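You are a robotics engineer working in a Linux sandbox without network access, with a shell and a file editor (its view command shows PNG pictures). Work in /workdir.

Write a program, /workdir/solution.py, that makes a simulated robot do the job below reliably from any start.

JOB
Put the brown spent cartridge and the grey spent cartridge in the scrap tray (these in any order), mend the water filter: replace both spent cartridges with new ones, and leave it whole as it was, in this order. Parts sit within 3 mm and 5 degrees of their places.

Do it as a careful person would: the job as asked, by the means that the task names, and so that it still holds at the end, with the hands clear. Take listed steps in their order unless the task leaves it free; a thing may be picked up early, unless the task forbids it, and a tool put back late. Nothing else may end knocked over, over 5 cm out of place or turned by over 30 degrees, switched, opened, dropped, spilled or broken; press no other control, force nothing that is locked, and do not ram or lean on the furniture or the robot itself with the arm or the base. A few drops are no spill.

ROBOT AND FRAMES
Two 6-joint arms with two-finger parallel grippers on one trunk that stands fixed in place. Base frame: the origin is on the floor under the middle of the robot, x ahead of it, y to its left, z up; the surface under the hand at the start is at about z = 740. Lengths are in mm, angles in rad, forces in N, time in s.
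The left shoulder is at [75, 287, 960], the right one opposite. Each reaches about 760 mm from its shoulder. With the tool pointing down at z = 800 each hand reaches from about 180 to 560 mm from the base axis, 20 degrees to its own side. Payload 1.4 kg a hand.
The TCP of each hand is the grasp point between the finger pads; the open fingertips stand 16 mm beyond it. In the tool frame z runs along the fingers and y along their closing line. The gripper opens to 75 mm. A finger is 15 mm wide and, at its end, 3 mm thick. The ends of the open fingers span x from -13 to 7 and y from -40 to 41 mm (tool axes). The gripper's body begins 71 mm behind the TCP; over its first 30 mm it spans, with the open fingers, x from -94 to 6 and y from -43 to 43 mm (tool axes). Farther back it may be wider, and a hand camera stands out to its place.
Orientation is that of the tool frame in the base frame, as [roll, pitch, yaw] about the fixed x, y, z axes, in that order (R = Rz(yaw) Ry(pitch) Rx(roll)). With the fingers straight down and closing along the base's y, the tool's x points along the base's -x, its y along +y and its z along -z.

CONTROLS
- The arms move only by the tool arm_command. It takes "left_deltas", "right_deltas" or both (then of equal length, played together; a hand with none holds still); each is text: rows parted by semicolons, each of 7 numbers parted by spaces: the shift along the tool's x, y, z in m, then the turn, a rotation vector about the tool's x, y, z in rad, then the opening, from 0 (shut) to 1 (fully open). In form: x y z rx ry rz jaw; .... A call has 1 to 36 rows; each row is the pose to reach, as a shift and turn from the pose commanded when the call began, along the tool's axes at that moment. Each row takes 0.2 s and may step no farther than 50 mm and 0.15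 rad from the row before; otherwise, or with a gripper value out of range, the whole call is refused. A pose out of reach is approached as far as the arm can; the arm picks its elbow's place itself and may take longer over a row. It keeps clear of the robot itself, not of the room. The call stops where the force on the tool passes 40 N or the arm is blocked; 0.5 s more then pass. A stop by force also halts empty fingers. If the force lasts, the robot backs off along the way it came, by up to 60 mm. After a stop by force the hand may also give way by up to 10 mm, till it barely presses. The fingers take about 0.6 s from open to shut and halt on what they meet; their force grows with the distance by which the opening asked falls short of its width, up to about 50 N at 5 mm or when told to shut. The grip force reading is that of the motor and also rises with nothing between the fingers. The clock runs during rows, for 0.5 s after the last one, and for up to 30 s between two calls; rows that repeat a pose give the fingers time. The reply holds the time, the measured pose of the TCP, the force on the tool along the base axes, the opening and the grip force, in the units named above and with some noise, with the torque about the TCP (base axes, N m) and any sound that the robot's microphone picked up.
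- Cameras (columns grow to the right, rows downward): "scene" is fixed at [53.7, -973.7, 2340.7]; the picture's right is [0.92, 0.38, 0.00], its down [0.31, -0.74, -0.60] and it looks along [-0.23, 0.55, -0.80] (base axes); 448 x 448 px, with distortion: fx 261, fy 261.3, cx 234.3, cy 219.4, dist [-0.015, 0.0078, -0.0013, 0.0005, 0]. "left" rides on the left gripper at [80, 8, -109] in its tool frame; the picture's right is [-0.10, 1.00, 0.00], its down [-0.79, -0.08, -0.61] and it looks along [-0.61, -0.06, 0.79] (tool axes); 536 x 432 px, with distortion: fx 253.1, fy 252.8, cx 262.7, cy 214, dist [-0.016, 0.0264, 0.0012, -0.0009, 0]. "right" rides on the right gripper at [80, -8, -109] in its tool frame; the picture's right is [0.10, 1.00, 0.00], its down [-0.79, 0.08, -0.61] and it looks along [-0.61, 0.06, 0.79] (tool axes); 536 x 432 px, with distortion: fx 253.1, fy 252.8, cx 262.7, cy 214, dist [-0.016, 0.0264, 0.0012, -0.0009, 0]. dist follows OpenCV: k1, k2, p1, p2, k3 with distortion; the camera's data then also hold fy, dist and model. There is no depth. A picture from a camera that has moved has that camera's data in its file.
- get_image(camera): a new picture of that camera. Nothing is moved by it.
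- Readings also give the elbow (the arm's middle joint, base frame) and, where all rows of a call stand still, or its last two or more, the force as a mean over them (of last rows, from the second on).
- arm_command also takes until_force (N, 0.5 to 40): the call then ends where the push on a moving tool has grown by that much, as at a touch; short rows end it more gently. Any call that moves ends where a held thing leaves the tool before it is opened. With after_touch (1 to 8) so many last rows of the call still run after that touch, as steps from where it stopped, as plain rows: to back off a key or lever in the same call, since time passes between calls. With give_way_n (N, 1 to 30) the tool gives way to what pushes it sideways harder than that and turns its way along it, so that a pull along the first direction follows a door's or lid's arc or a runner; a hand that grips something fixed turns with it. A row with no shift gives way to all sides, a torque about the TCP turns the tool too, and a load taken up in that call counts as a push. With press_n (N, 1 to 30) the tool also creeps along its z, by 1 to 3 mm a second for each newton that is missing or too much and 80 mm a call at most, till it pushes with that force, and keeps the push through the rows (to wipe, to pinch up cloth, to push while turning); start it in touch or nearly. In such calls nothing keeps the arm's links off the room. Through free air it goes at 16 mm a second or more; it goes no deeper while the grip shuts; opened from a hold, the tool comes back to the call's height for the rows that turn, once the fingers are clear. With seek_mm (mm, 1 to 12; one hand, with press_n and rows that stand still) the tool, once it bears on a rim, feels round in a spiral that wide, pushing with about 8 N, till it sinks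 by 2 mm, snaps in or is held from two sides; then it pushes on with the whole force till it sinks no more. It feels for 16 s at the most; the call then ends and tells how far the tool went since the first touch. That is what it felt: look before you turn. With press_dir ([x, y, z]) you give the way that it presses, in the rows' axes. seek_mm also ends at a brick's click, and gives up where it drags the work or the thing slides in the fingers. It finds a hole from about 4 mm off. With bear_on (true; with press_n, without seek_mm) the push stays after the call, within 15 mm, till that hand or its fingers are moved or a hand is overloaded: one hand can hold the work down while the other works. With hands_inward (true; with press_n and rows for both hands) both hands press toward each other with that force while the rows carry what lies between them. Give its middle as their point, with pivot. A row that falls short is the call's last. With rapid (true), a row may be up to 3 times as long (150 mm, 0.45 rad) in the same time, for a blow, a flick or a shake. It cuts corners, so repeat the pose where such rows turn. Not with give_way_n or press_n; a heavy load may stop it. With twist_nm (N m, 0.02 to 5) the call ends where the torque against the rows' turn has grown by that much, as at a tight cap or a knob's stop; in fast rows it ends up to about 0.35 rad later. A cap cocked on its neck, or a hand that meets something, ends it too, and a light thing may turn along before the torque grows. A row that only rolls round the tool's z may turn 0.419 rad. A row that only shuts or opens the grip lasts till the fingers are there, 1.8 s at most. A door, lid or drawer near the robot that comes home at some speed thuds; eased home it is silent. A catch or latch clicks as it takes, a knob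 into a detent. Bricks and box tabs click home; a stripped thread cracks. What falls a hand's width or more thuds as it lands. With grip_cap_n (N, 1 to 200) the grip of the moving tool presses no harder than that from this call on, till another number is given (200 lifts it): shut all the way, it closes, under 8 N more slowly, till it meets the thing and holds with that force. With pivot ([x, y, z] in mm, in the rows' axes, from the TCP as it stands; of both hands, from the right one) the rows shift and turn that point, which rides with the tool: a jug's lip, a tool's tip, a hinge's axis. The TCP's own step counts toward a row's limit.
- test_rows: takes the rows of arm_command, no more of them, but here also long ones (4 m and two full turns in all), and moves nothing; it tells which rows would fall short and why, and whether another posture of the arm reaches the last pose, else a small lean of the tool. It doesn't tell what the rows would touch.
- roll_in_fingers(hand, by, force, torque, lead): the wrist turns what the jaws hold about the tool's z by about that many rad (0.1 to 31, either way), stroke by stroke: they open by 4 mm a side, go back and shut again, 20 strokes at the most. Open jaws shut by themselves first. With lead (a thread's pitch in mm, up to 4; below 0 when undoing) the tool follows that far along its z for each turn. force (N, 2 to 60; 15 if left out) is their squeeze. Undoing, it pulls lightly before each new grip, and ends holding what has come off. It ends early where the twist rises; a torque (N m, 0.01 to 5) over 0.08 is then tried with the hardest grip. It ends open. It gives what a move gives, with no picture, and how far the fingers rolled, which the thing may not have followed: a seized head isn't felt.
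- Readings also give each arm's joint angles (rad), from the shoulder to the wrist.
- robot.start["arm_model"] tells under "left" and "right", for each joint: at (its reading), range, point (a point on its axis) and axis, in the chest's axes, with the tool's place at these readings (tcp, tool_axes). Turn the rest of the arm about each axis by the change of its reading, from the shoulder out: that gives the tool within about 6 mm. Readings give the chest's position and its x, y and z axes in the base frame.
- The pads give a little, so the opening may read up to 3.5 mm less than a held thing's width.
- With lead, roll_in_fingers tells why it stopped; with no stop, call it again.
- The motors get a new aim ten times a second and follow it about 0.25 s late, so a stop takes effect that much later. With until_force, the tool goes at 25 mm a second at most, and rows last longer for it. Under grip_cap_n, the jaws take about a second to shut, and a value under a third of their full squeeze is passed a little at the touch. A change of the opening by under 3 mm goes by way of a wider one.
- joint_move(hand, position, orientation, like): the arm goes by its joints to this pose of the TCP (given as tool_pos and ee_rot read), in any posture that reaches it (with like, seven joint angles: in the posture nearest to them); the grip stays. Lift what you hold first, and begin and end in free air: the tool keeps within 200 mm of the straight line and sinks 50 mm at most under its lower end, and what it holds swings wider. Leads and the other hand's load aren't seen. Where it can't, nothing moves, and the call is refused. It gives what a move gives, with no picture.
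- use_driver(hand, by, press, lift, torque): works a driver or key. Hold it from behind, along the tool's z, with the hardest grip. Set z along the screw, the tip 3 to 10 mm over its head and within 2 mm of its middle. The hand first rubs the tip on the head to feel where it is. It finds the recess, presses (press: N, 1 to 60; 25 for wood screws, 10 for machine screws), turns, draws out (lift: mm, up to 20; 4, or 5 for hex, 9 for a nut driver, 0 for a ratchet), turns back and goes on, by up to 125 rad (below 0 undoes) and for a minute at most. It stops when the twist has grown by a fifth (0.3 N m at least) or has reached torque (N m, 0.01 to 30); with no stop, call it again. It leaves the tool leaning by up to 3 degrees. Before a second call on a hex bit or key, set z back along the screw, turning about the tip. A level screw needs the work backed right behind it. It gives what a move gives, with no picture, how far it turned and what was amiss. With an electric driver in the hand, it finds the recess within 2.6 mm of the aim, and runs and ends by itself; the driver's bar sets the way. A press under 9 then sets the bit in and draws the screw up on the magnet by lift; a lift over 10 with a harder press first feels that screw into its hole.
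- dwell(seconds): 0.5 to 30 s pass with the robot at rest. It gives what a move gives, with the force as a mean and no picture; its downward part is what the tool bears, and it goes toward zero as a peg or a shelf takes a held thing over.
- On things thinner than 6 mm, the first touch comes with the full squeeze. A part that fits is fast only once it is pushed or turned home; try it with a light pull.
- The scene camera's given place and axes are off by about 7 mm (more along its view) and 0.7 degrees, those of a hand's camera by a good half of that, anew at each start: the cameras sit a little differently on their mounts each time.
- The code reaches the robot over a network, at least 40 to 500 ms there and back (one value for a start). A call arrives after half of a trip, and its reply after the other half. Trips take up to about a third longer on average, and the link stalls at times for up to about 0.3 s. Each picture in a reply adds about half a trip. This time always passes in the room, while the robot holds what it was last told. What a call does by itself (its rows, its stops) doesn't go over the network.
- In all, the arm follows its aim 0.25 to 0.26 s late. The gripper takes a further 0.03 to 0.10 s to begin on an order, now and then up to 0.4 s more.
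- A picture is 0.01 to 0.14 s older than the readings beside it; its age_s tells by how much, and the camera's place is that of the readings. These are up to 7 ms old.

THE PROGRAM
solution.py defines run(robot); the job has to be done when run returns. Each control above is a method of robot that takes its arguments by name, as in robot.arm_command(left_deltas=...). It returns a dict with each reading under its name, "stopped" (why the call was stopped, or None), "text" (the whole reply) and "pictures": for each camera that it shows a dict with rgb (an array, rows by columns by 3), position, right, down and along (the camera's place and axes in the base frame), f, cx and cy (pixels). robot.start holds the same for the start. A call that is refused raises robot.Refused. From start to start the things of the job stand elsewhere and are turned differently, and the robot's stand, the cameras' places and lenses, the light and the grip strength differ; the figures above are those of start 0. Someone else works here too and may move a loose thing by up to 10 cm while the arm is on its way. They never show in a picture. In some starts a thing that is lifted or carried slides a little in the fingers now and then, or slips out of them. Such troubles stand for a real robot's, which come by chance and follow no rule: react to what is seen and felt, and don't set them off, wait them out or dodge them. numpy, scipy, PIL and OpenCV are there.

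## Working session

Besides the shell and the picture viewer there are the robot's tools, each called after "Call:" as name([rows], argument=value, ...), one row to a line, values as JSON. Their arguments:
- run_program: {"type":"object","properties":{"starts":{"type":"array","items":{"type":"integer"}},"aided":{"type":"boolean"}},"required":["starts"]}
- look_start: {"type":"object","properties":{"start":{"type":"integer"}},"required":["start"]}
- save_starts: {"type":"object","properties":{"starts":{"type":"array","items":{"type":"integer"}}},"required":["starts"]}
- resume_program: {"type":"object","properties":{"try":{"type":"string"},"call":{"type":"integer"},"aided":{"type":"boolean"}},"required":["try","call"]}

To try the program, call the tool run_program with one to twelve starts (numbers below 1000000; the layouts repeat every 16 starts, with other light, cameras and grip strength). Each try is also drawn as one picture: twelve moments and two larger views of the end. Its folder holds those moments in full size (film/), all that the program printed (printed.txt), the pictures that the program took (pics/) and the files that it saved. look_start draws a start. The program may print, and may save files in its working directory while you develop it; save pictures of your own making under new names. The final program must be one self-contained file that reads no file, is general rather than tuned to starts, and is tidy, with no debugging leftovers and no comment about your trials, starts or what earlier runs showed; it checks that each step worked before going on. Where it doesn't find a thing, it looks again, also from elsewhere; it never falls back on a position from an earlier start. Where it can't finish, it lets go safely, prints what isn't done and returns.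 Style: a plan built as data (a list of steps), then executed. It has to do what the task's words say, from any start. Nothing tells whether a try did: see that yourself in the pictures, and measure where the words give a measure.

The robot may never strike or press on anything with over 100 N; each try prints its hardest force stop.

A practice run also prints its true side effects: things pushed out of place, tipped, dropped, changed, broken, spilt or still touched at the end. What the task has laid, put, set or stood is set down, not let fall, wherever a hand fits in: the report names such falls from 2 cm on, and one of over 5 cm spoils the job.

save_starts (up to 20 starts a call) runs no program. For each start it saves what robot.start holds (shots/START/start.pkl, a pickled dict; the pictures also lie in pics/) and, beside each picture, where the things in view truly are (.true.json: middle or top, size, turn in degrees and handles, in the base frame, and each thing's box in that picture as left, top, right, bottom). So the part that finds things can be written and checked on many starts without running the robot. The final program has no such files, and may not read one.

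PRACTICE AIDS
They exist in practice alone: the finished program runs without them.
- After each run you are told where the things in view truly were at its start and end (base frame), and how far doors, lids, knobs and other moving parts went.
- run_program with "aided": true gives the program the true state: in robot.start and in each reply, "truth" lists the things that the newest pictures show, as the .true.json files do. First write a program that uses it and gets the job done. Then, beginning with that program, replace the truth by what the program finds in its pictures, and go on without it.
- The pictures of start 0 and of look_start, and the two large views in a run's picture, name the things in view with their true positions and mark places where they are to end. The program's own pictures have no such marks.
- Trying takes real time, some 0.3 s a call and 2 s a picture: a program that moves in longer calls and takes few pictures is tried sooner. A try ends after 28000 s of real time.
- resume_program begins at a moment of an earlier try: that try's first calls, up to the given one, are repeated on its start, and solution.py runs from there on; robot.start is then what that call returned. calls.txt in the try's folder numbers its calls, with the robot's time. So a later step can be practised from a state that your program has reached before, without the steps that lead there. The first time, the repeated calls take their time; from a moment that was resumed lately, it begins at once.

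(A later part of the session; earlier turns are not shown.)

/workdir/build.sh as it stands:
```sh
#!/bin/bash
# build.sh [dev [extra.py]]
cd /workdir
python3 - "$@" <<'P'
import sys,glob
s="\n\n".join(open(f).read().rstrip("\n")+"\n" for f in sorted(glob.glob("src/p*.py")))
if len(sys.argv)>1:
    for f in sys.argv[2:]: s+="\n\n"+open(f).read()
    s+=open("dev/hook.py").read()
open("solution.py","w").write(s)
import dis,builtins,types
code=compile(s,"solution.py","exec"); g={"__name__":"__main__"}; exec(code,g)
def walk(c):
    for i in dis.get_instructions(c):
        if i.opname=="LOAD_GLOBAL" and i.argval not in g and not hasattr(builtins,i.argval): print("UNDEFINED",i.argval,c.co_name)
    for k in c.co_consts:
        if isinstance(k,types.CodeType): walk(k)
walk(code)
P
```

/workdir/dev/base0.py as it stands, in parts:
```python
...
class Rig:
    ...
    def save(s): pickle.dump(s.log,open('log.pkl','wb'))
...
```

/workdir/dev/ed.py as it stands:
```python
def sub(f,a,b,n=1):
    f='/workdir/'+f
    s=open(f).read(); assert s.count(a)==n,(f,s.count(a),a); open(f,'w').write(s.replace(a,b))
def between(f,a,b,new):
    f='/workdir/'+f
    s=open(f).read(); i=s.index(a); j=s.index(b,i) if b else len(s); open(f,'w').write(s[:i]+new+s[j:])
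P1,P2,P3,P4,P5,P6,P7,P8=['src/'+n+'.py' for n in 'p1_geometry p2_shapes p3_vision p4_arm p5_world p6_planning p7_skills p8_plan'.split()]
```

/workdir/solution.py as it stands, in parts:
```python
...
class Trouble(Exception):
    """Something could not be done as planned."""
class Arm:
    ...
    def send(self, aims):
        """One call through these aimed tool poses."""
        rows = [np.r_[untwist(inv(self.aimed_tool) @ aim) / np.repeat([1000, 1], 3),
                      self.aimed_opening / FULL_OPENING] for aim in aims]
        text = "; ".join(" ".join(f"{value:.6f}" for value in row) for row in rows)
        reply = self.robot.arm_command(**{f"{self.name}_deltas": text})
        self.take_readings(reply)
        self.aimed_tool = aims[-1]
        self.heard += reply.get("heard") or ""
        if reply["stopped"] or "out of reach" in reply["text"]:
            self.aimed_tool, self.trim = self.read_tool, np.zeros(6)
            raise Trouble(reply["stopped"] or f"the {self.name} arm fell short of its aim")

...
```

Call:
run_program(starts=[100,101,102,103,104,105,106,107,108,109,110,111], aided=true)

```text
start 100: the program ran to its end; ended at 393 s after 199 calls; force stops 0; side effects: none; picture: runs/048_start100/film.png
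truly, at the start (base frame, mm): scrap tray top [308.0, 294.0, 744.0], turned -45.0 degrees; filter jug middle [433.0, -82.0, 811.0], turned -24.0 degrees; new cartridge middle [487.0, 143.0, 783.0], turned -40.0 degrees; new cartridge middle [644.0, -58.0, 783.0], turned 55.0 degrees; jug lid middle [411.0, -72.0, 894.0], turned -24.0 degrees; scrap tray middle [308.0, 294.0, 755.0], turned -45.0 degrees
truly, at the end (base frame, mm): spent cartridge middle [367.0, 304.0, 787.0], turned -90.0 degrees; spent cartridge middle [302.0, 236.0, 787.0], turned 60.0 degrees; filter jug middle [434.0, -82.0, 811.0], turned -24.0 degrees; new cartridge middle [381.0, -61.0, 828.0], turned -24.0 degrees; new cartridge middle [463.0, -98.0, 828.0], turned -26.0 degrees; jug lid middle [411.0, -72.0, 894.0], turned -24.0 degrees; scrap tray middle [308.0, 294.0, 755.0], turned -45.0 degrees

start 101: the program ran to its end; ended at 403 s after 195 calls; force stops 0; side effects: none; picture: runs/048_start101/film.png
truly, at the start (base frame, mm): spent cartridge middle [414.0, -17.0, 828.0], turned -49.0 degrees; scrap tray top [378.0, 223.0, 744.0], turned -45.0 degrees; spent cartridge middle [473.0, -84.0, 828.0], turned -49.0 degrees; filter jug middle [453.0, -57.0, 811.0], turned -49.0 degrees; new cartridge middle [512.0, 116.0, 783.0], turned 103.0 degrees; new cartridge middle [673.0, -160.0, 783.0], turned -29.0 degrees; jug lid middle [437.0, -39.0, 894.0], turned -49.0 degrees; scrap tray middle [378.0, 223.0, 755.0], turned -45.0 degrees; leaflet middle [657.0, 284.0, 873.0], turned -52.0 degrees
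truly, at the end (base frame, mm): spent cartridge middle [434.0, 237.0, 787.0], turned -105.0 degrees; spent cartridge middle [362.0, 162.0, 787.0], turned -75.0 degrees; filter jug middle [458.0, -57.0, 811.0], turned -47.0 degrees; jug lid middle [441.0, -39.0, 894.0], turned -47.0 degrees; scrap tray middle [378.0, 223.0, 755.0], turned -45.0 degrees

start 102: the program ran to its end; ended at 691 s after 335 calls; force stops 0; side effects: none; picture: runs/048_start102/film.png
truly, at the start (base frame, mm): spent cartridge middle [489.0, -160.0, 828.0], turned -40.0 degrees; scrap tray top [378.0, 223.0, 744.0], turned -45.0 degrees; filter jug middle [534.0, -194.0, 811.0], turned -40.0 degrees; new cartridge middle [579.0, -35.0, 783.0], turned 130.0 degrees; new cartridge middle [473.0, 53.0, 783.0], turned 51.0 degrees; jug lid middle [515.0, -178.0, 894.0], turned -40.0 degrees; scrap tray middle [378.0, 223.0, 755.0], turned -45.0 degrees
truly, at the end (base frame, mm): spent cartridge middle [392.0, 185.0, 787.0], turned 45.0 degrees; spent cartridge middle [319.0, 213.0, 787.0], turned 46.0 degrees; filter jug middle [534.0, -196.0, 811.0], turned -39.0 degrees; new cartridge middle [558.0, -219.0, 828.0], turned -38.0 degrees; new cartridge middle [488.0, -163.0, 828.0], turned -39.0 degrees; jug lid middle [515.0, -180.0, 894.0], turned -39.0 degrees; scrap tray middle [378.0, 223.0, 755.0], turned -45.0 degrees
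stopped in row 8 (left hand): the held thing left the tool; the commanded p
the second new had to be searched for
stopped in row 7 (right hand): the held thing left the tool; the commanded 
the lid had to be searched for
the lid did not go home

start 103: the program ran to its end; ended at 544 s after 276 calls; force stops 0; side effects: none; picture: runs/048_start103/film.png
truly, at the start (base frame, mm): scrap tray top [308.0, 294.0, 744.0], turned -45.0 degrees; filter jug middle [470.0, -125.0, 811.0], turned -66.0 degrees; new cartridge middle [492.0, 92.0, 783.0], turned -19.0 degrees; new cartridge middle [681.0, -83.0, 783.0], turned 156.0 degrees; jug lid middle [460.0, -102.0, 894.0], turned -66.0 degrees; scrap tray middle [308.0, 294.0, 755.0], turned -45.0 degrees
truly, at the end (base frame, mm): spent cartridge middle [367.0, 306.0, 787.0], turned -91.0 degrees; spent cartridge middle [294.0, 227.0, 787.0], turned -30.0 degrees; filter jug middle [471.0, -125.0, 811.0], turned -67.0 degrees; jug lid middle [461.0, -102.0, 894.0], turned -67.0 degrees; scrap tray middle [308.0, 293.0, 755.0], turned -45.0 degrees
stopped in row 14 (right hand): the held thing left the tool; the commanded
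the second new had to be searched for

start 104: the program ran to its end; ended at 513 s after 222 calls; force stops 0; side effects: none; picture: runs/048_start104/film.png
truly, at the start (base frame, mm): scrap tray top [308.0, 294.0, 744.0], turned -45.0 degrees; filter jug middle [453.0, -97.0, 811.0], turned -38.0 degrees; new cartridge middle [546.0, 48.0, 783.0], turned 69.0 degrees; new cartridge middle [678.0, 44.0, 783.0], turned 130.0 degrees; jug lid middle [433.0, -82.0, 894.0], turned -38.0 degrees; scrap tray middle [308.0, 294.0, 755.0], turned -45.0 degrees
truly, at the end (base frame, mm): spent cartridge middle [366.0, 305.0, 787.0], turned -90.0 degrees; filter jug middle [454.0, -97.0, 811.0], turned -38.0 degrees; new cartridge middle [478.0, -120.0, 828.0], turned -38.0 degrees; new cartridge middle [407.0, -64.0, 828.0], turned -38.0 degrees; jug lid middle [434.0, -82.0, 894.0], turned -38.0 degrees; scrap tray middle [308.0, 293.0, 755.0], turned -45.0 degrees

start 105: the program ran to its end; ended at 781 s after 321 calls; force stops 0; side effects: none; picture: runs/048_start105/film.png
truly, at the start (base frame, mm): spent cartridge middle [448.0, -120.0, 828.0], turned -59.0 degrees; scrap tray top [378.0, 223.0, 744.0], turned -45.0 degrees; spent cartridge middle [494.0, -198.0, 828.0], turned -59.0 degrees; filter jug middle [480.0, -168.0, 811.0], turned -59.0 degrees; new cartridge middle [527.0, 53.0, 783.0], turned 146.0 degrees; new cartridge middle [600.0, -67.0, 783.0], turned 137.0 degrees; jug lid middle [467.0, -146.0, 894.0], turned -59.0 degrees; scrap tray middle [378.0, 223.0, 755.0], turned -45.0 degrees
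truly, at the end (base frame, mm): spent cartridge middle [438.0, 234.0, 787.0], turned -90.0 degrees; spent cartridge middle [368.0, 161.0, 787.0], turned 15.0 degrees; filter jug middle [480.0, -168.0, 811.0], turned -59.0 degrees; new cartridge middle [448.0, -121.0, 828.0], turned -59.0 degrees; new cartridge middle [494.0, -198.0, 828.0], turned -59.0 degrees; jug lid middle [467.0, -147.0, 894.0], turned -59.0 degrees; scrap tray middle [378.0, 223.0, 755.0], turned -45.0 degrees
stopped in row 8 (right hand): the held thing left the tool; the commanded 
the lid had to be searched for
stopped in row 8 (right hand): the held thing left the tool; the commanded 
the lid had to be searched for

start 106: the program ran to its end; ended at 481 s after 205 calls; force stops 0; side effects: none; picture: runs/048_start106/film.png
truly, at the start (base frame, mm): filter jug middle [439.0, 43.0, 811.0], turned -144.0 degrees; new cartridge middle [598.0, -13.0, 783.0], turned 108.0 degrees; new cartridge middle [360.0, -339.0, 783.0], turned -77.0 degrees; jug lid middle [459.0, 58.0, 894.0], turned -144.0 degrees
truly, at the end (base frame, mm): spent cartridge middle [705.0, 180.0, 787.0], turned -120.0 degrees; spent cartridge middle [686.0, 106.0, 787.0], turned 135.0 degrees; filter jug middle [439.0, 43.0, 811.0], turned -144.0 degrees; new cartridge middle [484.0, 78.0, 828.0], turned -144.0 degrees; new cartridge middle [410.0, 25.0, 828.0], turned -143.0 degrees; jug lid middle [459.0, 57.0, 894.0], turned -144.0 degrees

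start 107: the program ran to its end; ended at 756 s after 351 calls; force stops 0; side effects: none; picture: runs/048_start107/film.png
truly, at the start (base frame, mm): scrap tray top [308.0, 364.0, 744.0], turned -45.0 degrees; spent cartridge middle [423.0, -20.0, 828.0], turned -52.0 degrees; filter jug middle [405.0, 8.0, 811.0], turned -52.0 degrees; new cartridge middle [649.0, -81.0, 783.0], turned -72.0 degrees; new cartridge middle [583.0, 86.0, 783.0], turned -109.0 degrees; jug lid middle [390.0, 27.0, 894.0], turned -52.0 degrees; scrap tray middle [308.0, 364.0, 755.0], turned -45.0 degrees
truly, at the end (base frame, mm): spent cartridge middle [366.0, 378.0, 787.0], turned -88.0 degrees; spent cartridge middle [291.0, 306.0, 787.0], turned -91.0 degrees; filter jug middle [405.0, 7.0, 811.0], turned -52.0 degrees; jug lid middle [390.0, 27.0, 894.0], turned -52.0 degrees; scrap tray middle [308.0, 364.0, 755.0], turned -45.0 degrees
stopped in row 7 (left hand): the held thing left the tool; the commanded p
the second new had to be searched for
the fingers missed the second new
the second new had to be searched for

start 108: the program ran to its end; ended at 416 s after 211 calls; force stops 0; side effects: none; picture: runs/048_start108/film.png
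truly, at the start (base frame, mm): spent cartridge middle [440.0, -181.0, 828.0], turned -89.0 degrees; scrap tray top [575.0, 240.0, 744.0], turned -90.0 degrees; filter jug middle [443.0, -237.0, 811.0], turned -89.0 degrees; new cartridge middle [627.0, 77.0, 783.0], turned 176.0 degrees; new cartridge middle [542.0, -34.0, 783.0], turned -89.0 degrees; jug lid middle [443.0, -213.0, 894.0], turned -89.0 degrees; scrap tray middle [575.0, 240.0, 755.0], turned -90.0 degrees
truly, at the end (base frame, mm): scrap tray top [575.0, 240.0, 744.0], turned -90.0 degrees; spent cartridge middle [555.0, 204.0, 787.0], turned -45.0 degrees; filter jug middle [443.0, -238.0, 811.0], turned -89.0 degrees; new cartridge middle [441.0, -271.0, 828.0], turned -90.0 degrees; new cartridge middle [440.0, -181.0, 828.0], turned -89.0 degrees; jug lid middle [443.0, -213.0, 894.0], turned -89.0 degrees

start 109: the program ran to its end; ended at 470 s after 214 calls; force stops 0; side effects: none; picture: runs/048_start109/film.png
truly, at the start (base frame, mm): spent cartridge middle [358.0, -16.0, 828.0], turned -19.0 degrees; scrap tray top [308.0, 293.0, 744.0], turned -45.0 degrees; spent cartridge middle [443.0, -45.0, 828.0], turned -19.0 degrees; filter jug middle [412.0, -32.0, 811.0], turned -19.0 degrees; new cartridge middle [464.0, 173.0, 783.0], turned 33.0 degrees; new cartridge middle [714.0, -30.0, 783.0], turned -120.0 degrees; jug lid middle [389.0, -23.0, 894.0], turned -19.0 degrees; scrap tray middle [308.0, 293.0, 755.0], turned -45.0 degrees; leaflet middle [657.0, 269.0, 873.0], turned -43.0 degrees
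truly, at the end (base frame, mm): spent cartridge middle [365.0, 307.0, 787.0], turned -90.0 degrees; spent cartridge middle [300.0, 236.0, 787.0], turned 59.0 degrees; filter jug middle [413.0, -31.0, 811.0], turned -19.0 degrees; new cartridge middle [358.0, -15.0, 828.0], turned -20.0 degrees; new cartridge middle [443.0, -45.0, 828.0], turned -19.0 degrees; jug lid middle [389.0, -23.0, 894.0], turned -20.0 degrees; scrap tray middle [308.0, 293.0, 755.0], turned -45.0 degrees

start 110: the program ran to its end; ended at 660 s after 285 calls; force stops 0; side effects: none; picture: runs/048_start110/film.png
truly, at the start (base frame, mm): spent cartridge middle [414.0, -40.0, 828.0], turned -61.0 degrees; scrap tray top [308.0, 293.0, 744.0], turned -45.0 degrees; spent cartridge middle [458.0, -118.0, 828.0], turned -61.0 degrees; filter jug middle [444.0, -88.0, 811.0], turned -61.0 degrees; new cartridge middle [253.0, 59.0, 783.0], turned 163.0 degrees; new cartridge middle [698.0, -163.0, 783.0], turned -2.0 degrees; jug lid middle [432.0, -67.0, 894.0], turned -61.0 degrees; scrap tray middle [308.0, 293.0, 755.0], turned -45.0 degrees
truly, at the end (base frame, mm): spent cartridge middle [364.0, 306.0, 787.0], turned -90.0 degrees; spent cartridge middle [294.0, 236.0, 787.0], turned -30.0 degrees; filter jug middle [446.0, -90.0, 811.0], turned -61.0 degrees; jug lid middle [434.0, -69.0, 894.0], turned -61.0 degrees; scrap tray middle [308.0, 293.0, 755.0], turned -45.0 degrees
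the second new has slipped out
stopped in row 1 (right hand): the held thing left the tool; the commanded 
the second new had to be searched for

start 111: the program ran to its end; ended at 429 s after 213 calls; force stops 0; side effects: none; picture: runs/048_start111/film.png
truly, at the start (base frame, mm): spent cartridge middle [401.0, -52.0, 828.0], turned -52.0 degrees; scrap tray top [308.0, 294.0, 744.0], turned -45.0 degrees; spent cartridge middle [456.0, -123.0, 828.0], turned -52.0 degrees; filter jug middle [438.0, -96.0, 811.0], turned -52.0 degrees; new cartridge middle [280.0, 74.0, 783.0], turned -110.0 degrees; new cartridge middle [620.0, -60.0, 783.0], turned 42.0 degrees; jug lid middle [423.0, -76.0, 894.0], turned -52.0 degrees; scrap tray middle [308.0, 294.0, 755.0], turned -45.0 degrees
truly, at the end (base frame, mm): spent cartridge middle [365.0, 307.0, 787.0], turned -90.0 degrees; spent cartridge middle [298.0, 235.0, 787.0], turned 60.0 degrees; filter jug middle [438.0, -96.0, 811.0], turned -52.0 degrees; jug lid middle [423.0, -76.0, 894.0], turned -52.0 degrees; scrap tray middle [308.0, 293.0, 755.0], turned -45.0 degrees
```

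```bash
cd /workdir && cp -r src /tmp/src_048; python3 dev/audit.py 048 | sed 's/long\[[0-9]*\]jug+9//'
```

```text
048:100 picks 6 59s long[120]second new +9 
048:101 picks 7 59s
048:102 picks 9 122s 
048:103 picks 9 93s 
048:104 picks 8 68s 
048:105 picks 10 124s
048:106 picks 7 62s [102]first new c:lean0.4/5 
048:107 picks 10 161s [203]second new:lean90.6/85 
048:108 picks 7 53s 
048:109 picks 7 57s 
048:110 picks 9 104s 
048:111 picks 7 56s 
```

```bash
cd /workdir/dev && cat > /tmp/e.py <<'E'
from ed import *
sub(P4,'''        reply = self.robot.arm_command(**{f"{self.name}_deltas": text})
''','''        try:
            reply = self.robot.arm_command(**{f"{self.name}_deltas": text})
        except self.robot.Refused as refusal:
            raise Trouble(f"the {self.name} arm refused to move: {refusal}") from refusal
''')
E
PYTHONPATH=. python3 /tmp/e.py; cd ..; ./build.sh; awk 'length>100{print FILENAME": "FNR": "length}' solution.py; grep -n -i -E "truth|open\(|pickle|debug|trial|practice|start [0-9]|todo|note\(" solution.py; grep -n "print(" solution.py; wc -l solution.py; md5sum solution.py
```

```text
1955:                print(f"Trouble: {trouble}")
2035:            print(f"Done: {steps.pop(0).text}")
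2037:        print(f"Giving up: {trouble}")
2041:            print(f"Not done: {step.text}")
2041 solution.py
9d1886d8541c9a0d79154d1e76a6986e  solution.py
```

Call:
run_program(starts=[112,113,114,115,116,117,118,119,120,121,122,123])

```text
start 112: the program ran to its end; ended at 462 s after 206 calls; force stops 0; side effects: none; picture: runs/049_start112/film.png
truly, at the start (base frame, mm): scrap tray top [308.0, 294.0, 744.0], turned -45.0 degrees; filter jug middle [438.0, -61.0, 811.0], turned -69.0 degrees; new cartridge middle [732.0, -81.0, 783.0], turned -53.0 degrees; new cartridge middle [617.0, 26.0, 783.0], turned -83.0 degrees; jug lid middle [430.0, -38.0, 894.0], turned -69.0 degrees; scrap tray middle [308.0, 294.0, 755.0], turned -45.0 degrees; leaflet middle [655.0, 307.0, 873.0], turned -53.0 degrees
truly, at the end (base frame, mm): spent cartridge middle [367.0, 307.0, 787.0], turned -90.0 degrees; spent cartridge middle [294.0, 229.0, 787.0], turned -30.0 degrees; filter jug middle [439.0, -61.0, 811.0], turned -69.0 degrees; jug lid middle [430.0, -38.0, 894.0], turned -69.0 degrees; scrap tray middle [308.0, 294.0, 755.0], turned -45.0 degrees
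Done: take the lid off
Done: scrap the front spent cartridge
Done: scrap the rear spent cartridge
Done: seat a new cartridge in the front socket
Done: seat a new cartridge in the rear socket
Done: click the lid on

start 113: the program ran to its end; ended at 444 s after 200 calls; force stops 0; side effects: none; picture: runs/049_start113/film.png
truly, at the start (base frame, mm): spent cartridge middle [451.0, 85.0, 828.0], turned -131.0 degrees; spent cartridge middle [393.0, 17.0, 828.0], turned -131.0 degrees; filter jug middle [416.0, 40.0, 811.0], turned -131.0 degrees; new cartridge middle [482.0, -89.0, 783.0], turned -77.0 degrees; new cartridge middle [446.0, -238.0, 783.0], turned 112.0 degrees; jug lid middle [432.0, 59.0, 894.0], turned -131.0 degrees
truly, at the end (base frame, mm): spent cartridge middle [654.0, 60.0, 787.0], turned -136.0 degrees; spent cartridge middle [727.0, 84.0, 787.0], turned -106.0 degrees; filter jug middle [416.0, 38.0, 811.0], turned -131.0 degrees; new cartridge middle [392.0, 15.0, 828.0], turned -131.0 degrees; new cartridge middle [451.0, 83.0, 828.0], turned -130.0 degrees; jug lid middle [432.0, 57.0, 894.0], turned -131.0 degrees
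Done: take the lid off
Done: scrap the front spent cartridge
Done: scrap the rear spent cartridge
Done: seat a new cartridge in the front socket
Done: seat a new cartridge in the rear socket
Done: click the lid on

start 114: the program ran to its end; ended at 423 s after 211 calls; force stops 0; side effects: none; picture: runs/049_start114/film.png
truly, at the start (base frame, mm): scrap tray top [308.0, 294.0, 744.0], turned -45.0 degrees; filter jug middle [429.0, 22.0, 811.0], turned -37.0 degrees; new cartridge middle [476.0, 187.0, 783.0], turned 168.0 degrees; new cartridge middle [633.0, -109.0, 783.0], turned 23.0 degrees; jug lid middle [409.0, 37.0, 894.0], turned -37.0 degrees; scrap tray middle [308.0, 294.0, 755.0], turned -45.0 degrees
truly, at the end (base frame, mm): spent cartridge middle [367.0, 306.0, 787.0], turned -105.0 degrees; spent cartridge middle [296.0, 234.0, 787.0], turned -105.0 degrees; filter jug middle [429.0, 22.0, 811.0], turned -37.0 degrees; new cartridge middle [454.0, 0.0, 828.0], turned -37.0 degrees; jug lid middle [409.0, 37.0, 894.0], turned -36.0 degrees; scrap tray middle [308.0, 294.0, 755.0], turned -45.0 degrees
Done: take the lid off
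Done: scrap the front spent cartridge
Done: scrap the rear spent cartridge
Done: seat a new cartridge in the front socket
Done: seat a new cartridge in the rear socket
Done: click the lid on

start 115: the program ran to its end; ended at 422 s after 209 calls; force stops 0; side effects: none; picture: runs/049_start115/film.png
truly, at the start (base frame, mm): spent cartridge middle [427.0, -24.0, 828.0], turned -40.0 degrees; scrap tray top [449.0, 223.0, 744.0], turned -45.0 degrees; filter jug middle [473.0, -58.0, 811.0], turned -40.0 degrees; new cartridge middle [698.0, -92.0, 783.0], turned 38.0 degrees; new cartridge middle [539.0, 74.0, 783.0], turned -100.0 degrees; jug lid middle [454.0, -42.0, 894.0], turned -40.0 degrees; scrap tray middle [449.0, 223.0, 755.0], turned -45.0 degrees
truly, at the end (base frame, mm): spent cartridge middle [508.0, 234.0, 787.0], turned -90.0 degrees; spent cartridge middle [434.0, 162.0, 787.0], turned -60.0 degrees; filter jug middle [473.0, -58.0, 811.0], turned -40.0 degrees; jug lid middle [454.0, -42.0, 894.0], turned -40.0 degrees
Done: take the lid off
Done: scrap the front spent cartridge
Done: scrap the rear spent cartridge
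Done: seat a new cartridge in the front socket
Done: seat a new cartridge in the rear socket
Done: click the lid on

start 116: the program ran to its end; ended at 378 s after 198 calls; force stops 0; side effects: none; picture: runs/049_start116/film.png
truly, at the start (base frame, mm): spent cartridge middle [380.0, -61.0, 828.0], turned -24.0 degrees; scrap tray top [308.0, 294.0, 744.0], turned -45.0 degrees; spent cartridge middle [462.0, -98.0, 828.0], turned -24.0 degrees; filter jug middle [433.0, -82.0, 811.0], turned -24.0 degrees; new cartridge middle [487.0, 143.0, 783.0], turned -40.0 degrees; new cartridge middle [644.0, -58.0, 783.0], turned 55.0 degrees; jug lid middle [411.0, -72.0, 894.0], turned -24.0 degrees; scrap tray middle [308.0, 294.0, 755.0], turned -45.0 degrees
truly, at the end (base frame, mm): spent cartridge middle [368.0, 309.0, 787.0], turned -91.0 degrees; spent cartridge middle [301.0, 236.0, 787.0], turned 60.0 degrees; filter jug middle [434.0, -81.0, 811.0], turned -25.0 degrees; new cartridge middle [381.0, -61.0, 828.0], turned -25.0 degrees; new cartridge middle [462.0, -98.0, 828.0], turned -24.0 degrees; jug lid middle [411.0, -71.0, 894.0], turned -25.0 degrees; scrap tray middle [308.0, 294.0, 755.0], turned -45.0 degrees
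Done: take the lid off
Done: scrap the front spent cartridge
Done: scrap the rear spent cartridge
Done: seat a new cartridge in the front socket
Done: seat a new cartridge in the rear socket
Done: click the lid on

start 117: the program ran to its end; ended at 462 s after 207 calls; force stops 0; side effects: none; picture: runs/049_start117/film.png
truly, at the start (base frame, mm): spent cartridge middle [414.0, -17.0, 828.0], turned -49.0 degrees; scrap tray top [378.0, 223.0, 744.0], turned -45.0 degrees; spent cartridge middle [473.0, -84.0, 828.0], turned -49.0 degrees; filter jug middle [453.0, -57.0, 811.0], turned -49.0 degrees; new cartridge middle [512.0, 116.0, 783.0], turned 103.0 degrees; new cartridge middle [673.0, -160.0, 783.0], turned -29.0 degrees; jug lid middle [437.0, -39.0, 894.0], turned -49.0 degrees; scrap tray middle [378.0, 223.0, 755.0], turned -45.0 degrees; leaflet middle [657.0, 284.0, 873.0], turned -52.0 degrees
truly, at the end (base frame, mm): spent cartridge middle [437.0, 237.0, 787.0], turned -106.0 degrees; spent cartridge middle [362.0, 162.0, 787.0], turned -75.0 degrees; filter jug middle [453.0, -58.0, 811.0], turned -49.0 degrees; jug lid middle [437.0, -39.0, 894.0], turned -48.0 degrees; scrap tray middle [378.0, 223.0, 755.0], turned -45.0 degrees
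Done: take the lid off
Done: scrap the front spent cartridge
Done: scrap the rear spent cartridge
Done: seat a new cartridge in the front socket
Done: seat a new cartridge in the rear socket
Done: click the lid on

start 118: the program ran to its end; ended at 405 s after 222 calls; force stops 0; side effects: none; picture: runs/049_start118/film.png
truly, at the start (base frame, mm): spent cartridge middle [489.0, -160.0, 828.0], turned -40.0 degrees; scrap tray top [378.0, 223.0, 744.0], turned -45.0 degrees; filter jug middle [534.0, -194.0, 811.0], turned -40.0 degrees; new cartridge middle [579.0, -35.0, 783.0], turned 130.0 degrees; new cartridge middle [473.0, 53.0, 783.0], turned 51.0 degrees; jug lid middle [515.0, -178.0, 894.0], turned -40.0 degrees; scrap tray middle [378.0, 223.0, 755.0], turned -45.0 degrees
truly, at the end (base frame, mm): spent cartridge middle [392.0, 182.0, 787.0], turned 45.0 degrees; spent cartridge middle [319.0, 211.0, 787.0], turned 45.0 degrees; filter jug middle [535.0, -196.0, 811.0], turned -40.0 degrees; new cartridge middle [558.0, -219.0, 828.0], turned -41.0 degrees; new cartridge middle [490.0, -161.0, 828.0], turned -40.0 degrees; jug lid middle [516.0, -180.0, 894.0], turned -40.0 degrees; scrap tray middle [378.0, 223.0, 755.0], turned -45.0 degrees
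Done: take the lid off
Done: scrap the front spent cartridge
Done: scrap the rear spent cartridge
Done: seat a new cartridge in the front socket
Done: seat a new cartridge in the rear socket
Trouble: the lid did not go home
Done: click the lid on

start 119: the program ran to its end; ended at 416 s after 206 calls; force stops 0; side effects: none; picture: runs/049_start119/film.png
truly, at the start (base frame, mm): spent cartridge middle [444.0, -74.0, 828.0], turned -66.0 degrees; scrap tray top [308.0, 294.0, 744.0], turned -45.0 degrees; spent cartridge middle [481.0, -157.0, 828.0], turned -66.0 degrees; filter jug middle [470.0, -125.0, 811.0], turned -66.0 degrees; new cartridge middle [492.0, 92.0, 783.0], turned -19.0 degrees; new cartridge middle [681.0, -83.0, 783.0], turned 156.0 degrees; jug lid middle [460.0, -102.0, 894.0], turned -66.0 degrees; scrap tray middle [308.0, 294.0, 755.0], turned -45.0 degrees
truly, at the end (base frame, mm): spent cartridge middle [365.0, 305.0, 787.0], turned -91.0 degrees; spent cartridge middle [294.0, 231.0, 787.0], turned -29.0 degrees; filter jug middle [470.0, -125.0, 811.0], turned -66.0 degrees; jug lid middle [460.0, -102.0, 894.0], turned -66.0 degrees; scrap tray middle [308.0, 293.0, 755.0], turned -45.0 degrees
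Done: take the lid off
Done: scrap the front spent cartridge
Done: scrap the rear spent cartridge
Done: seat a new cartridge in the front socket
Done: seat a new cartridge in the rear socket
Done: click the lid on

start 120: the program ran to its end; ended at 502 s after 214 calls; force stops 0; side effects: none; picture: runs/049_start120/film.png
truly, at the start (base frame, mm): spent cartridge middle [406.0, -65.0, 828.0], turned -38.0 degrees; scrap tray top [308.0, 294.0, 744.0], turned -45.0 degrees; spent cartridge middle [477.0, -120.0, 828.0], turned -38.0 degrees; filter jug middle [453.0, -97.0, 811.0], turned -38.0 degrees; new cartridge middle [546.0, 48.0, 783.0], turned 69.0 degrees; new cartridge middle [678.0, 44.0, 783.0], turned 130.0 degrees; jug lid middle [433.0, -82.0, 894.0], turned -38.0 degrees; scrap tray middle [308.0, 294.0, 755.0], turned -45.0 degrees
truly, at the end (base frame, mm): spent cartridge middle [365.0, 307.0, 787.0], turned -90.0 degrees; spent cartridge middle [301.0, 232.0, 787.0], turned 60.0 degrees; filter jug middle [453.0, -98.0, 811.0], turned -38.0 degrees; new cartridge middle [478.0, -120.0, 828.0], turned -38.0 degrees; new cartridge middle [407.0, -64.0, 828.0], turned -38.0 degrees; jug lid middle [434.0, -82.0, 894.0], turned -38.0 degrees; scrap tray middle [308.0, 294.0, 755.0], turned -45.0 degrees
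Done: take the lid off
Done: scrap the front spent cartridge
Done: scrap the rear spent cartridge
Done: seat a new cartridge in the front socket
Done: seat a new cartridge in the rear socket
Done: click the lid on

start 121: the program ran to its end; ended at 471 s after 229 calls; force stops 0; side effects: none; picture: runs/049_start121/film.png
truly, at the start (base frame, mm): spent cartridge middle [448.0, -120.0, 828.0], turned -59.0 degrees; scrap tray top [378.0, 223.0, 744.0], turned -45.0 degrees; filter jug middle [480.0, -168.0, 811.0], turned -59.0 degrees; new cartridge middle [527.0, 53.0, 783.0], turned 146.0 degrees; new cartridge middle [600.0, -67.0, 783.0], turned 137.0 degrees; jug lid middle [467.0, -146.0, 894.0], turned -59.0 degrees; scrap tray middle [378.0, 223.0, 755.0], turned -45.0 degrees
truly, at the end (base frame, mm): spent cartridge middle [434.0, 237.0, 787.0], turned -105.0 degrees; spent cartridge middle [368.0, 159.0, 787.0], turned 15.0 degrees; filter jug middle [480.0, -168.0, 811.0], turned -59.0 degrees; new cartridge middle [448.0, -120.0, 828.0], turned -59.0 degrees; new cartridge middle [494.0, -198.0, 828.0], turned -59.0 degrees; jug lid middle [467.0, -146.0, 894.0], turned -60.0 degrees; scrap tray middle [378.0, 223.0, 755.0], turned -45.0 degrees
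Done: take the lid off
Done: scrap the front spent cartridge
Done: scrap the rear spent cartridge
Done: seat a new cartridge in the front socket
Done: seat a new cartridge in the rear socket
Done: click the lid on

start 122: the program ran to its end; ended at 407 s after 205 calls; force stops 0; side effects: none; picture: runs/049_start122/film.png
truly, at the start (base frame, mm): spent cartridge middle [483.0, 79.0, 828.0], turned -144.0 degrees; scrap tray top [718.0, 117.0, 744.0], turned -135.0 degrees; spent cartridge middle [411.0, 26.0, 828.0], turned -144.0 degrees; filter jug middle [439.0, 43.0, 811.0], turned -144.0 degrees; new cartridge middle [598.0, -13.0, 783.0], turned 108.0 degrees; new cartridge middle [360.0, -339.0, 783.0], turned -77.0 degrees; jug lid middle [459.0, 58.0, 894.0], turned -144.0 degrees
truly, at the end (base frame, mm): spent cartridge middle [705.0, 180.0, 787.0], turned -120.0 degrees; spent cartridge middle [683.0, 108.0, 787.0], turned 135.0 degrees; filter jug middle [439.0, 43.0, 811.0], turned -144.0 degrees; new cartridge middle [483.0, 79.0, 828.0], turned -144.0 degrees; new cartridge middle [410.0, 25.0, 828.0], turned -143.0 degrees; jug lid middle [459.0, 58.0, 894.0], turned -144.0 degrees
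Done: take the lid off
Done: scrap the front spent cartridge
Done: scrap the rear spent cartridge
Done: seat a new cartridge in the front socket
Done: seat a new cartridge in the rear socket
Done: click the lid on

start 123: the program ran to its end; ended at 456 s after 197 calls; force stops 0; side effects: none; picture: runs/049_start123/film.png
truly, at the start (base frame, mm): scrap tray top [308.0, 364.0, 744.0], turned -45.0 degrees; spent cartridge middle [423.0, -20.0, 828.0], turned -52.0 degrees; filter jug middle [405.0, 8.0, 811.0], turned -52.0 degrees; new cartridge middle [649.0, -81.0, 783.0], turned -72.0 degrees; new cartridge middle [583.0, 86.0, 783.0], turned -109.0 degrees; jug lid middle [390.0, 27.0, 894.0], turned -52.0 degrees; scrap tray middle [308.0, 364.0, 755.0], turned -45.0 degrees
truly, at the end (base frame, mm): spent cartridge middle [367.0, 376.0, 787.0], turned -90.0 degrees; spent cartridge middle [293.0, 303.0, 787.0], turned -75.0 degrees; filter jug middle [406.0, 7.0, 811.0], turned -53.0 degrees; jug lid middle [391.0, 27.0, 894.0], turned -53.0 degrees; scrap tray middle [308.0, 364.0, 755.0], turned -45.0 degrees
Done: take the lid off
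Done: scrap the front spent cartridge
Done: scrap the rear spent cartridge
Done: seat a new cartridge in the front socket
Done: seat a new cartridge in the rear socket
Trouble: the lid did not go home
Done: click the lid on
```

```bash
cd /workdir && md5sum solution.py && wc -l solution.py && ls runs | tail -15 && ls runs/049_start112 runs/049_start112/film && ls runs/049_start112/pics | wc -l && cat runs/049_start112/printed.txt | tail -30
```

```text
9d1886d8541c9a0d79154d1e76a6986e  solution.py
2041 solution.py
048_start109
048_start110
048_start111
049_start112
049_start113
049_start114
049_start115
049_start116
049_start117
049_start118
049_start119
049_start120
049_start121
049_start122
049_start123
runs/049_start112:
calls.txt
film
film.png
pics
printed.txt
solution.py

runs/049_start112/film:
00_0s.png
01_20s.png
02_42s.png
03_85s.png
04_111s.png
05_143s.png
06_178s.png
07_215s.png
08_266s.png
09_314s.png
10_389s.png
11_462s.png
114
Done: take the lid off
Done: scrap the front spent cartridge
Done: scrap the rear spent cartridge
Done: seat a new cartridge in the front socket
Done: seat a new cartridge in the rear socket
Done: click the lid on
```

```bash
cd /workdir && cat runs/049_start112/calls.txt | cut -c1-140 | tail -120; ls runs/049_start112/pics | tail -80
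```

```text
87 215.4 s get_image
88 217.8 s arm_command
89 219.2 s arm_command
90 220.7 s arm_command
91 222.7 s arm_command
92 224.2 s arm_command
93 226.4 s arm_command
94 226.8 s get_image
95 231.1 s arm_command
96 231.5 s get_image
97 238.8 s arm_command
98 245.5 s arm_command
99 245.9 s get_image
100 248.2 s arm_command
101 249.7 s arm_command
102 250.0 s get_image
103 252.4 s arm_command
104 253.9 s arm_command
105 255.6 s arm_command
106 258.0 s arm_command
107 258.4 s get_image
108 262.0 s arm_command
109 262.3 s get_image
110 264.7 s arm_command
111 266.1 s arm_command
112 267.6 s arm_command
113 267.9 s get_image
114 269.9 s arm_command
115 272.3 s arm_command
116 274.6 s arm_command
117 276.4 s arm_command
118 279.5 s arm_command
119 282.6 s arm_command
120 284.0 s arm_command
121 286.3 s arm_command
122 286.6 s get_image
123 289.7 s arm_command
124 290.1 s get_image
125 291.7 s arm_command
126 297.6 s arm_command
127 304.5 s arm_command
128 304.9 s get_image
129 306.9 s arm_command
130 308.4 s arm_command
131 309.9 s arm_command
132 311.3 s arm_command
133 311.6 s get_image
134 313.7 s arm_command
135 315.2 s arm_command
136 317.2 s arm_command
137 319.6 s arm_command
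138 320.0 s get_image
139 326.3 s arm_command
140 326.6 s get_image
141 328.9 s arm_command
142 330.4 s arm_command
143 331.8 s arm_command
144 333.3 s arm_command
145 335.4 s arm_command
146 337.0 s arm_command
147 339.3 s arm_command
148 339.6 s get_image
149 341.2 s arm_command
150 343.9 s arm_command
151 344.3 s get_image
152 346.4 s arm_command
153 347.8 s arm_command
154 348.2 s get_image
155 350.3 s arm_command
156 351.7 s arm_command
157 354.2 s arm_command
158 354.5 s get_image
159 358.5 s arm_command
160 358.9 s get_image
161 361.4 s arm_command
162 362.9 s arm_command
163 364.3 s arm_command
164 364.7 s get_image
165 366.6 s arm_command
166 368.1 s arm_command
167 370.6 s arm_command
168 372.9 s arm_command
169 374.7 s arm_command
170 377.2 s arm_command
171 379.4 s arm_command
172 380.9 s arm_command
173 383.1 s arm_command
174 383.5 s get_image
175 389.4 s arm_command
176 391.9 s arm_command
177 392.2 s get_image
178 394.0 s arm_command
179 397.0 s arm_command
180 397.3 s get_image
181 399.4 s arm_command
182 399.8 s get_image
183 401.8 s arm_command
184 403.3 s arm_command
185 405.8 s arm_command
186 406.1 s get_image
187 415.8 s arm_command
188 416.2 s get_image
189 420.8 s arm_command
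190 421.2 s get_image
191 423.5 s arm_command
192 425.0 s arm_command
193 426.4 s arm_command
194 427.9 s arm_command
195 429.9 s arm_command
196 432.2 s arm_command
197 434.0 s arm_command
198 436.5 s arm_command
199 440.4 s arm_command
200 443.6 s arm_command
201 446.9 s arm_command
202 448.3 s arm_command
203 450.6 s arm_command
204 450.9 s get_image
205 457.6 s arm_command
206 461.9 s arm_command
053_left.json
053_left.png
060_left.json
060_left.png
064_right.json
064_right.png
070_left.json
070_left.png
073_left.json
073_left.png
082_left.json
082_left.png
085_left.json
085_left.png
091_left.json
091_left.png
095_right.json
095_right.png
098_right.json
098_right.png
101_right.json
101_right.png
108_right.json
108_right.png
111_right.json
111_right.png
119_right.json
119_right.png
121_right.json
121_right.png
125_left.json
125_left.png
128_left.json
128_left.png
134_left.json
134_left.png
136_left.json
136_left.png
141_left.json
141_left.png
151_left.json
151_left.png
153_left.json
153_left.png
158_right.json
158_right.png
163_right.json
163_right.png
169_right.json
169_right.png
171_right.json
171_right.png
180_right.json
180_right.png
183_right.json
183_right.png
187_right.json
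187_right.png
191_right.json
191_right.png
193_right.json
193_right.png
197_right.json
197_right.png
208_right.json
208_right.png
212_left.json
212_left.png
215_left.json
215_left.png
217_left.json
217_left.png
221_left.json
221_left.png
224_left.json
224_left.png
226_right.json
226_right.png
241_left.json
241_left.png
```

```bash
cd /workdir && cat > /tmp/mont.py <<'E'
import sys,glob,os
from PIL import Image, ImageDraw
for s in sys.argv[1:]:
    fs=sorted(glob.glob(f'runs/049_start{s}/pics/*.png'))[-20:]
    W,H=322,259
    im=Image.new('RGB',(W*5,H*4))
    d=ImageDraw.Draw(im)
    for i,f in enumerate(fs):
        im.paste(Image.open(f).convert('RGB').resize((W,H)),((i%5)*W,(i//5)*H))
        d.text(((i%5)*W+3,(i//5)*H+3),os.path.basename(f),fill=(255,255,0))
    im.save(f'/tmp/m_{s}.png')
E
python3 /tmp/mont.py 112 114 115 117 119 123; grep -n "^def \|^class \|^    def " solution.py | sed -n 1,200p
```

```text
26:def shift(x=0.0, y=0.0, z=0.0):
34:def turn(axis, angle):
44:def twist(vector):
51:def untwist(pose):
55:def apply(pose, points):
60:def heading(pose):
64:def lean(pose):
68:def near(pose, other, distance, angle):
73:def unit(vectors):
77:def lattice(*axes):
82:def jacobian(function, size, step=1e-5):
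88:def distance_to(boxes, points):
98:def in_sight(eye, points, boxes):
123:def arm_frames(side, joints):
133:def tool_pose(side, joints):
137:def solve_joints(side, tool):
156:def gripper_balls(*openings):
178:def slab(half_x, half_y, radius, z, x=0.0):
186:def disc(radius, z):
191:def on_sheet(points):
197:def box(x, y, z, frame=np.eye(4)):
203:def blueness(rgb):
207:def redness(rgb):
211:def coolness(rgb):
215:def brightness(rgb):
232:class Piece:
240:class Shape:
250:    def face(self):
255:    def corners(self):
259:    def radius(self):
262:    def from_back_to_front(self, eye):
271:    def marks(self):
277:class Grip:
283:    def opening(self):
286:    def drawn_back(self):
290:def grips_on_bar(middle, length, thickness, tilts):
301:def grips_on_body(pose):
313:def stencil(outlines, z, border, step=2.5):
322:def depth_inside(polygon, points):
330:def cartridge_shape(colour, top_edge, body_edge):
347:def lid_shape():
361:def jug_shape():
374:def tray_shape():
383:def sheet_shape():
423:def sample(image, pixels):
429:def paint(image, polygon, value, margin=0):
437:def table_colour(colours):
445:def camera_pose(picture):
452:class View:
455:    def __init__(self, arm, picture):
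462:    def camera(self, change=UNCHANGED):
466:    def project(self, points):
478:    def from_above(self, image, height):
482:    def frame_mask(self):
487:    def open_mask(self):
495:    def at(self, image, points):
500:    def share(self, thing):
504:    def clarity(self, thing):
508:    def evidence(self, colour):
523:    def dullness(self, rgb, table):
538:def outline(pieces, pose, spacing=0.012):
568:def finger_outline(opening):
578:def outline_pixels(view, pose, points, tangents):
585:def find_edges(view, pixels, normals, pieces, reach):
604:class Fit:
613:    def good(self):
617:    def complete(self):
621:    def merit(self):
624:    def shows(self, pieces):
628:    def ignore_spin(self, expected):
636:    def weigh(self, expected, spread):
641:    def agrees(self, expected, spread):
646:def fit_outline(view, trace, mask, expected, spread, reaches):
680:def match_stencil(pattern, maps, yaws):
697:def edge_field(image, faint):
704:def match_silhouettes(view, mask, shape, poses, play):
737:def crossing(eyes, points):
744:def straight_edge(points, slopes, inside, outward, play, farthest=350):
772:class Trouble(Exception):
776:class Arm:
779:    def __init__(self, robot, name, slot):
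789:    def take_readings(self, reply):
795:    def slack(self, joints, errors):
804:    def joints(self):
808:    def tool(self):
811:    def boxes(self):
818:    def mount(self, change=UNCHANGED):
823:    def camera(self, read_tool, change=UNCHANGED):
828:    def pose(self, change=UNCHANGED):
832:    def as_read(self, joints):
835:    def leeway(self, joints):
841:    def view(self):
847:    def send(self, aims):
863:    def follow(self, way, stride=32.0):
876:    def fly(self, way):
884:    def glide(self, tool, stride=10.0):
893:    def press(self, tool, force, point, wiggle=0.0):
906:    def rise(self, height):
911:    def miss(self, tool, point=(0, 0, 0)):
915:    def learn_lag(self, tool):
920:    def sink(self):
927:    def rest(self):
930:    def set_opening(self, opening):
936:    def empty(self):
961:def attitudes(shape):
974:class Thing:
975:    def __init__(self, name, shape, slot):
986:    def pose(self, change=UNCHANGED):
990:    def centre(self):
993:    def top(self):
997:    def held(self):
1001:    def lying(self):
1005:    def tumbled(self):
1009:    def attitude(self):
1014:    def grips(self):
1022:    def grip(self):
1027:    def base(self):
1032:class World:
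1035:    def __init__(self, robot):
1051:    def known(self, without=()):
1055:    def other(self, arm):
1058:    def load(self, arm):
1061:    def boxes(self, without=()):
1065:    def obstacles(self, arm, without=()):
1069:    def put(self, thing, support, local, spread):
1074:    def forget(self, thing):
1078:    def lose(self, thing):
1083:    def hold(self, thing, arm, pose):
1092:    def let_slide(self, thing, spread):
1097:    def loosen(self, item, spread):
1100:    def expect(self, model, items):
1109:    def correct(self, fit, expected, slope, spread):
1120:    def observe_fingers(self, view):
1134:    def mask(self, view, thing):
1149:    def tracer(self, view, thing):
1170:    def candidates(self, views, thing, yaws, floor, around=None):
1193:    def guesses(self, view, thing, mask):
1212:    def observe(self, view, thing, search=False):
1248:    def take_in(self, view, wanted=None):
1261:    def relocate(self, thing, seen):
1271:    def find(self, views, thing):
1290:    def patches(self, views, thing):
1312:    def tumbled_poses(self, views, thing):
1329:    def fit_views(self, views, thing, pose):
1345:    def make_out(self, views, thing):
1359:    def map_table(self, views):
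1377:    def inland(self, points):
1390:class Goal:
1396:    def poses(self):
1400:def shortfall(value, enough):
1405:def headroom(thing, landmark):
1412:def clearance(boxes, arm, joints, balls):
1421:def strain(world, arm, thing, grips, goal, more_boxes=()):
1440:def table_spots(world, thing, attitude=np.eye(4)):
1459:def tray_spots(world, thing):
1465:    def spots(boxes, costs=0.0):
1481:def best_hold(world, thing, goal):
1496:def best_place(world, thing, goal):
1505:def stopovers(world, thing, goal, grips, attitude=np.eye(4)):
1520:def choose(best, world, thing, goal, bearable):
1542:def viewpoint(world, arms, thing, distance, used):
1569:def laden(world, arm):
1578:def route(world, arm, goal, margin=30):
1584:    def clear(joints):
1629:class Stroke:
1637:    def pose(self, side):
1655:class Worker:
1656:    def __init__(self, robot):
1667:    def park(self, arm):
1672:    def travel(self, arm, joints):
1681:    def settle(self, arm, tool, point=(0, 0, 0), within=1.5):
1689:    def get_ready(self):
1698:    def free_arms(self):
1701:    def survey(self):
1719:    def find_everything(self):
1730:    def look(self, arm, wanted=None):
1735:    def look_round(self, thing, scales):
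1748:    def sure_of(self, thing):
1753:    def locate(self, thing):
1763:    def views_of(self, thing, point, scales):
1768:    def search(self, thing):
1794:    def pick(self, thing, arm, grip):
1835:    def check_hold(self, thing):
1842:    def let_go(self, arm, thing, opening):
1846:    def place(self, thing, landmark, local):
1870:    def carry(self, thing, pose, within):
1873:    def stroke(self, thing, seat, stroke, side=1):
1879:    def seat(self, thing, seat):
1893:    def insert(self, cartridge, socket):
1917:    def click_on(self, lid, seat):
1925:    def recover(self):
1937:    def bring(self, thing, spots, done):
1959:    def stand_back(self):
1987:class Step:
1994:def on_table(world, thing):
1998:def in_tray(world, thing):
2003:def seating(text, name, seat):
2005:    def spots(world, thing):
2008:    def done(world, thing):
2016:def build_plan():
```

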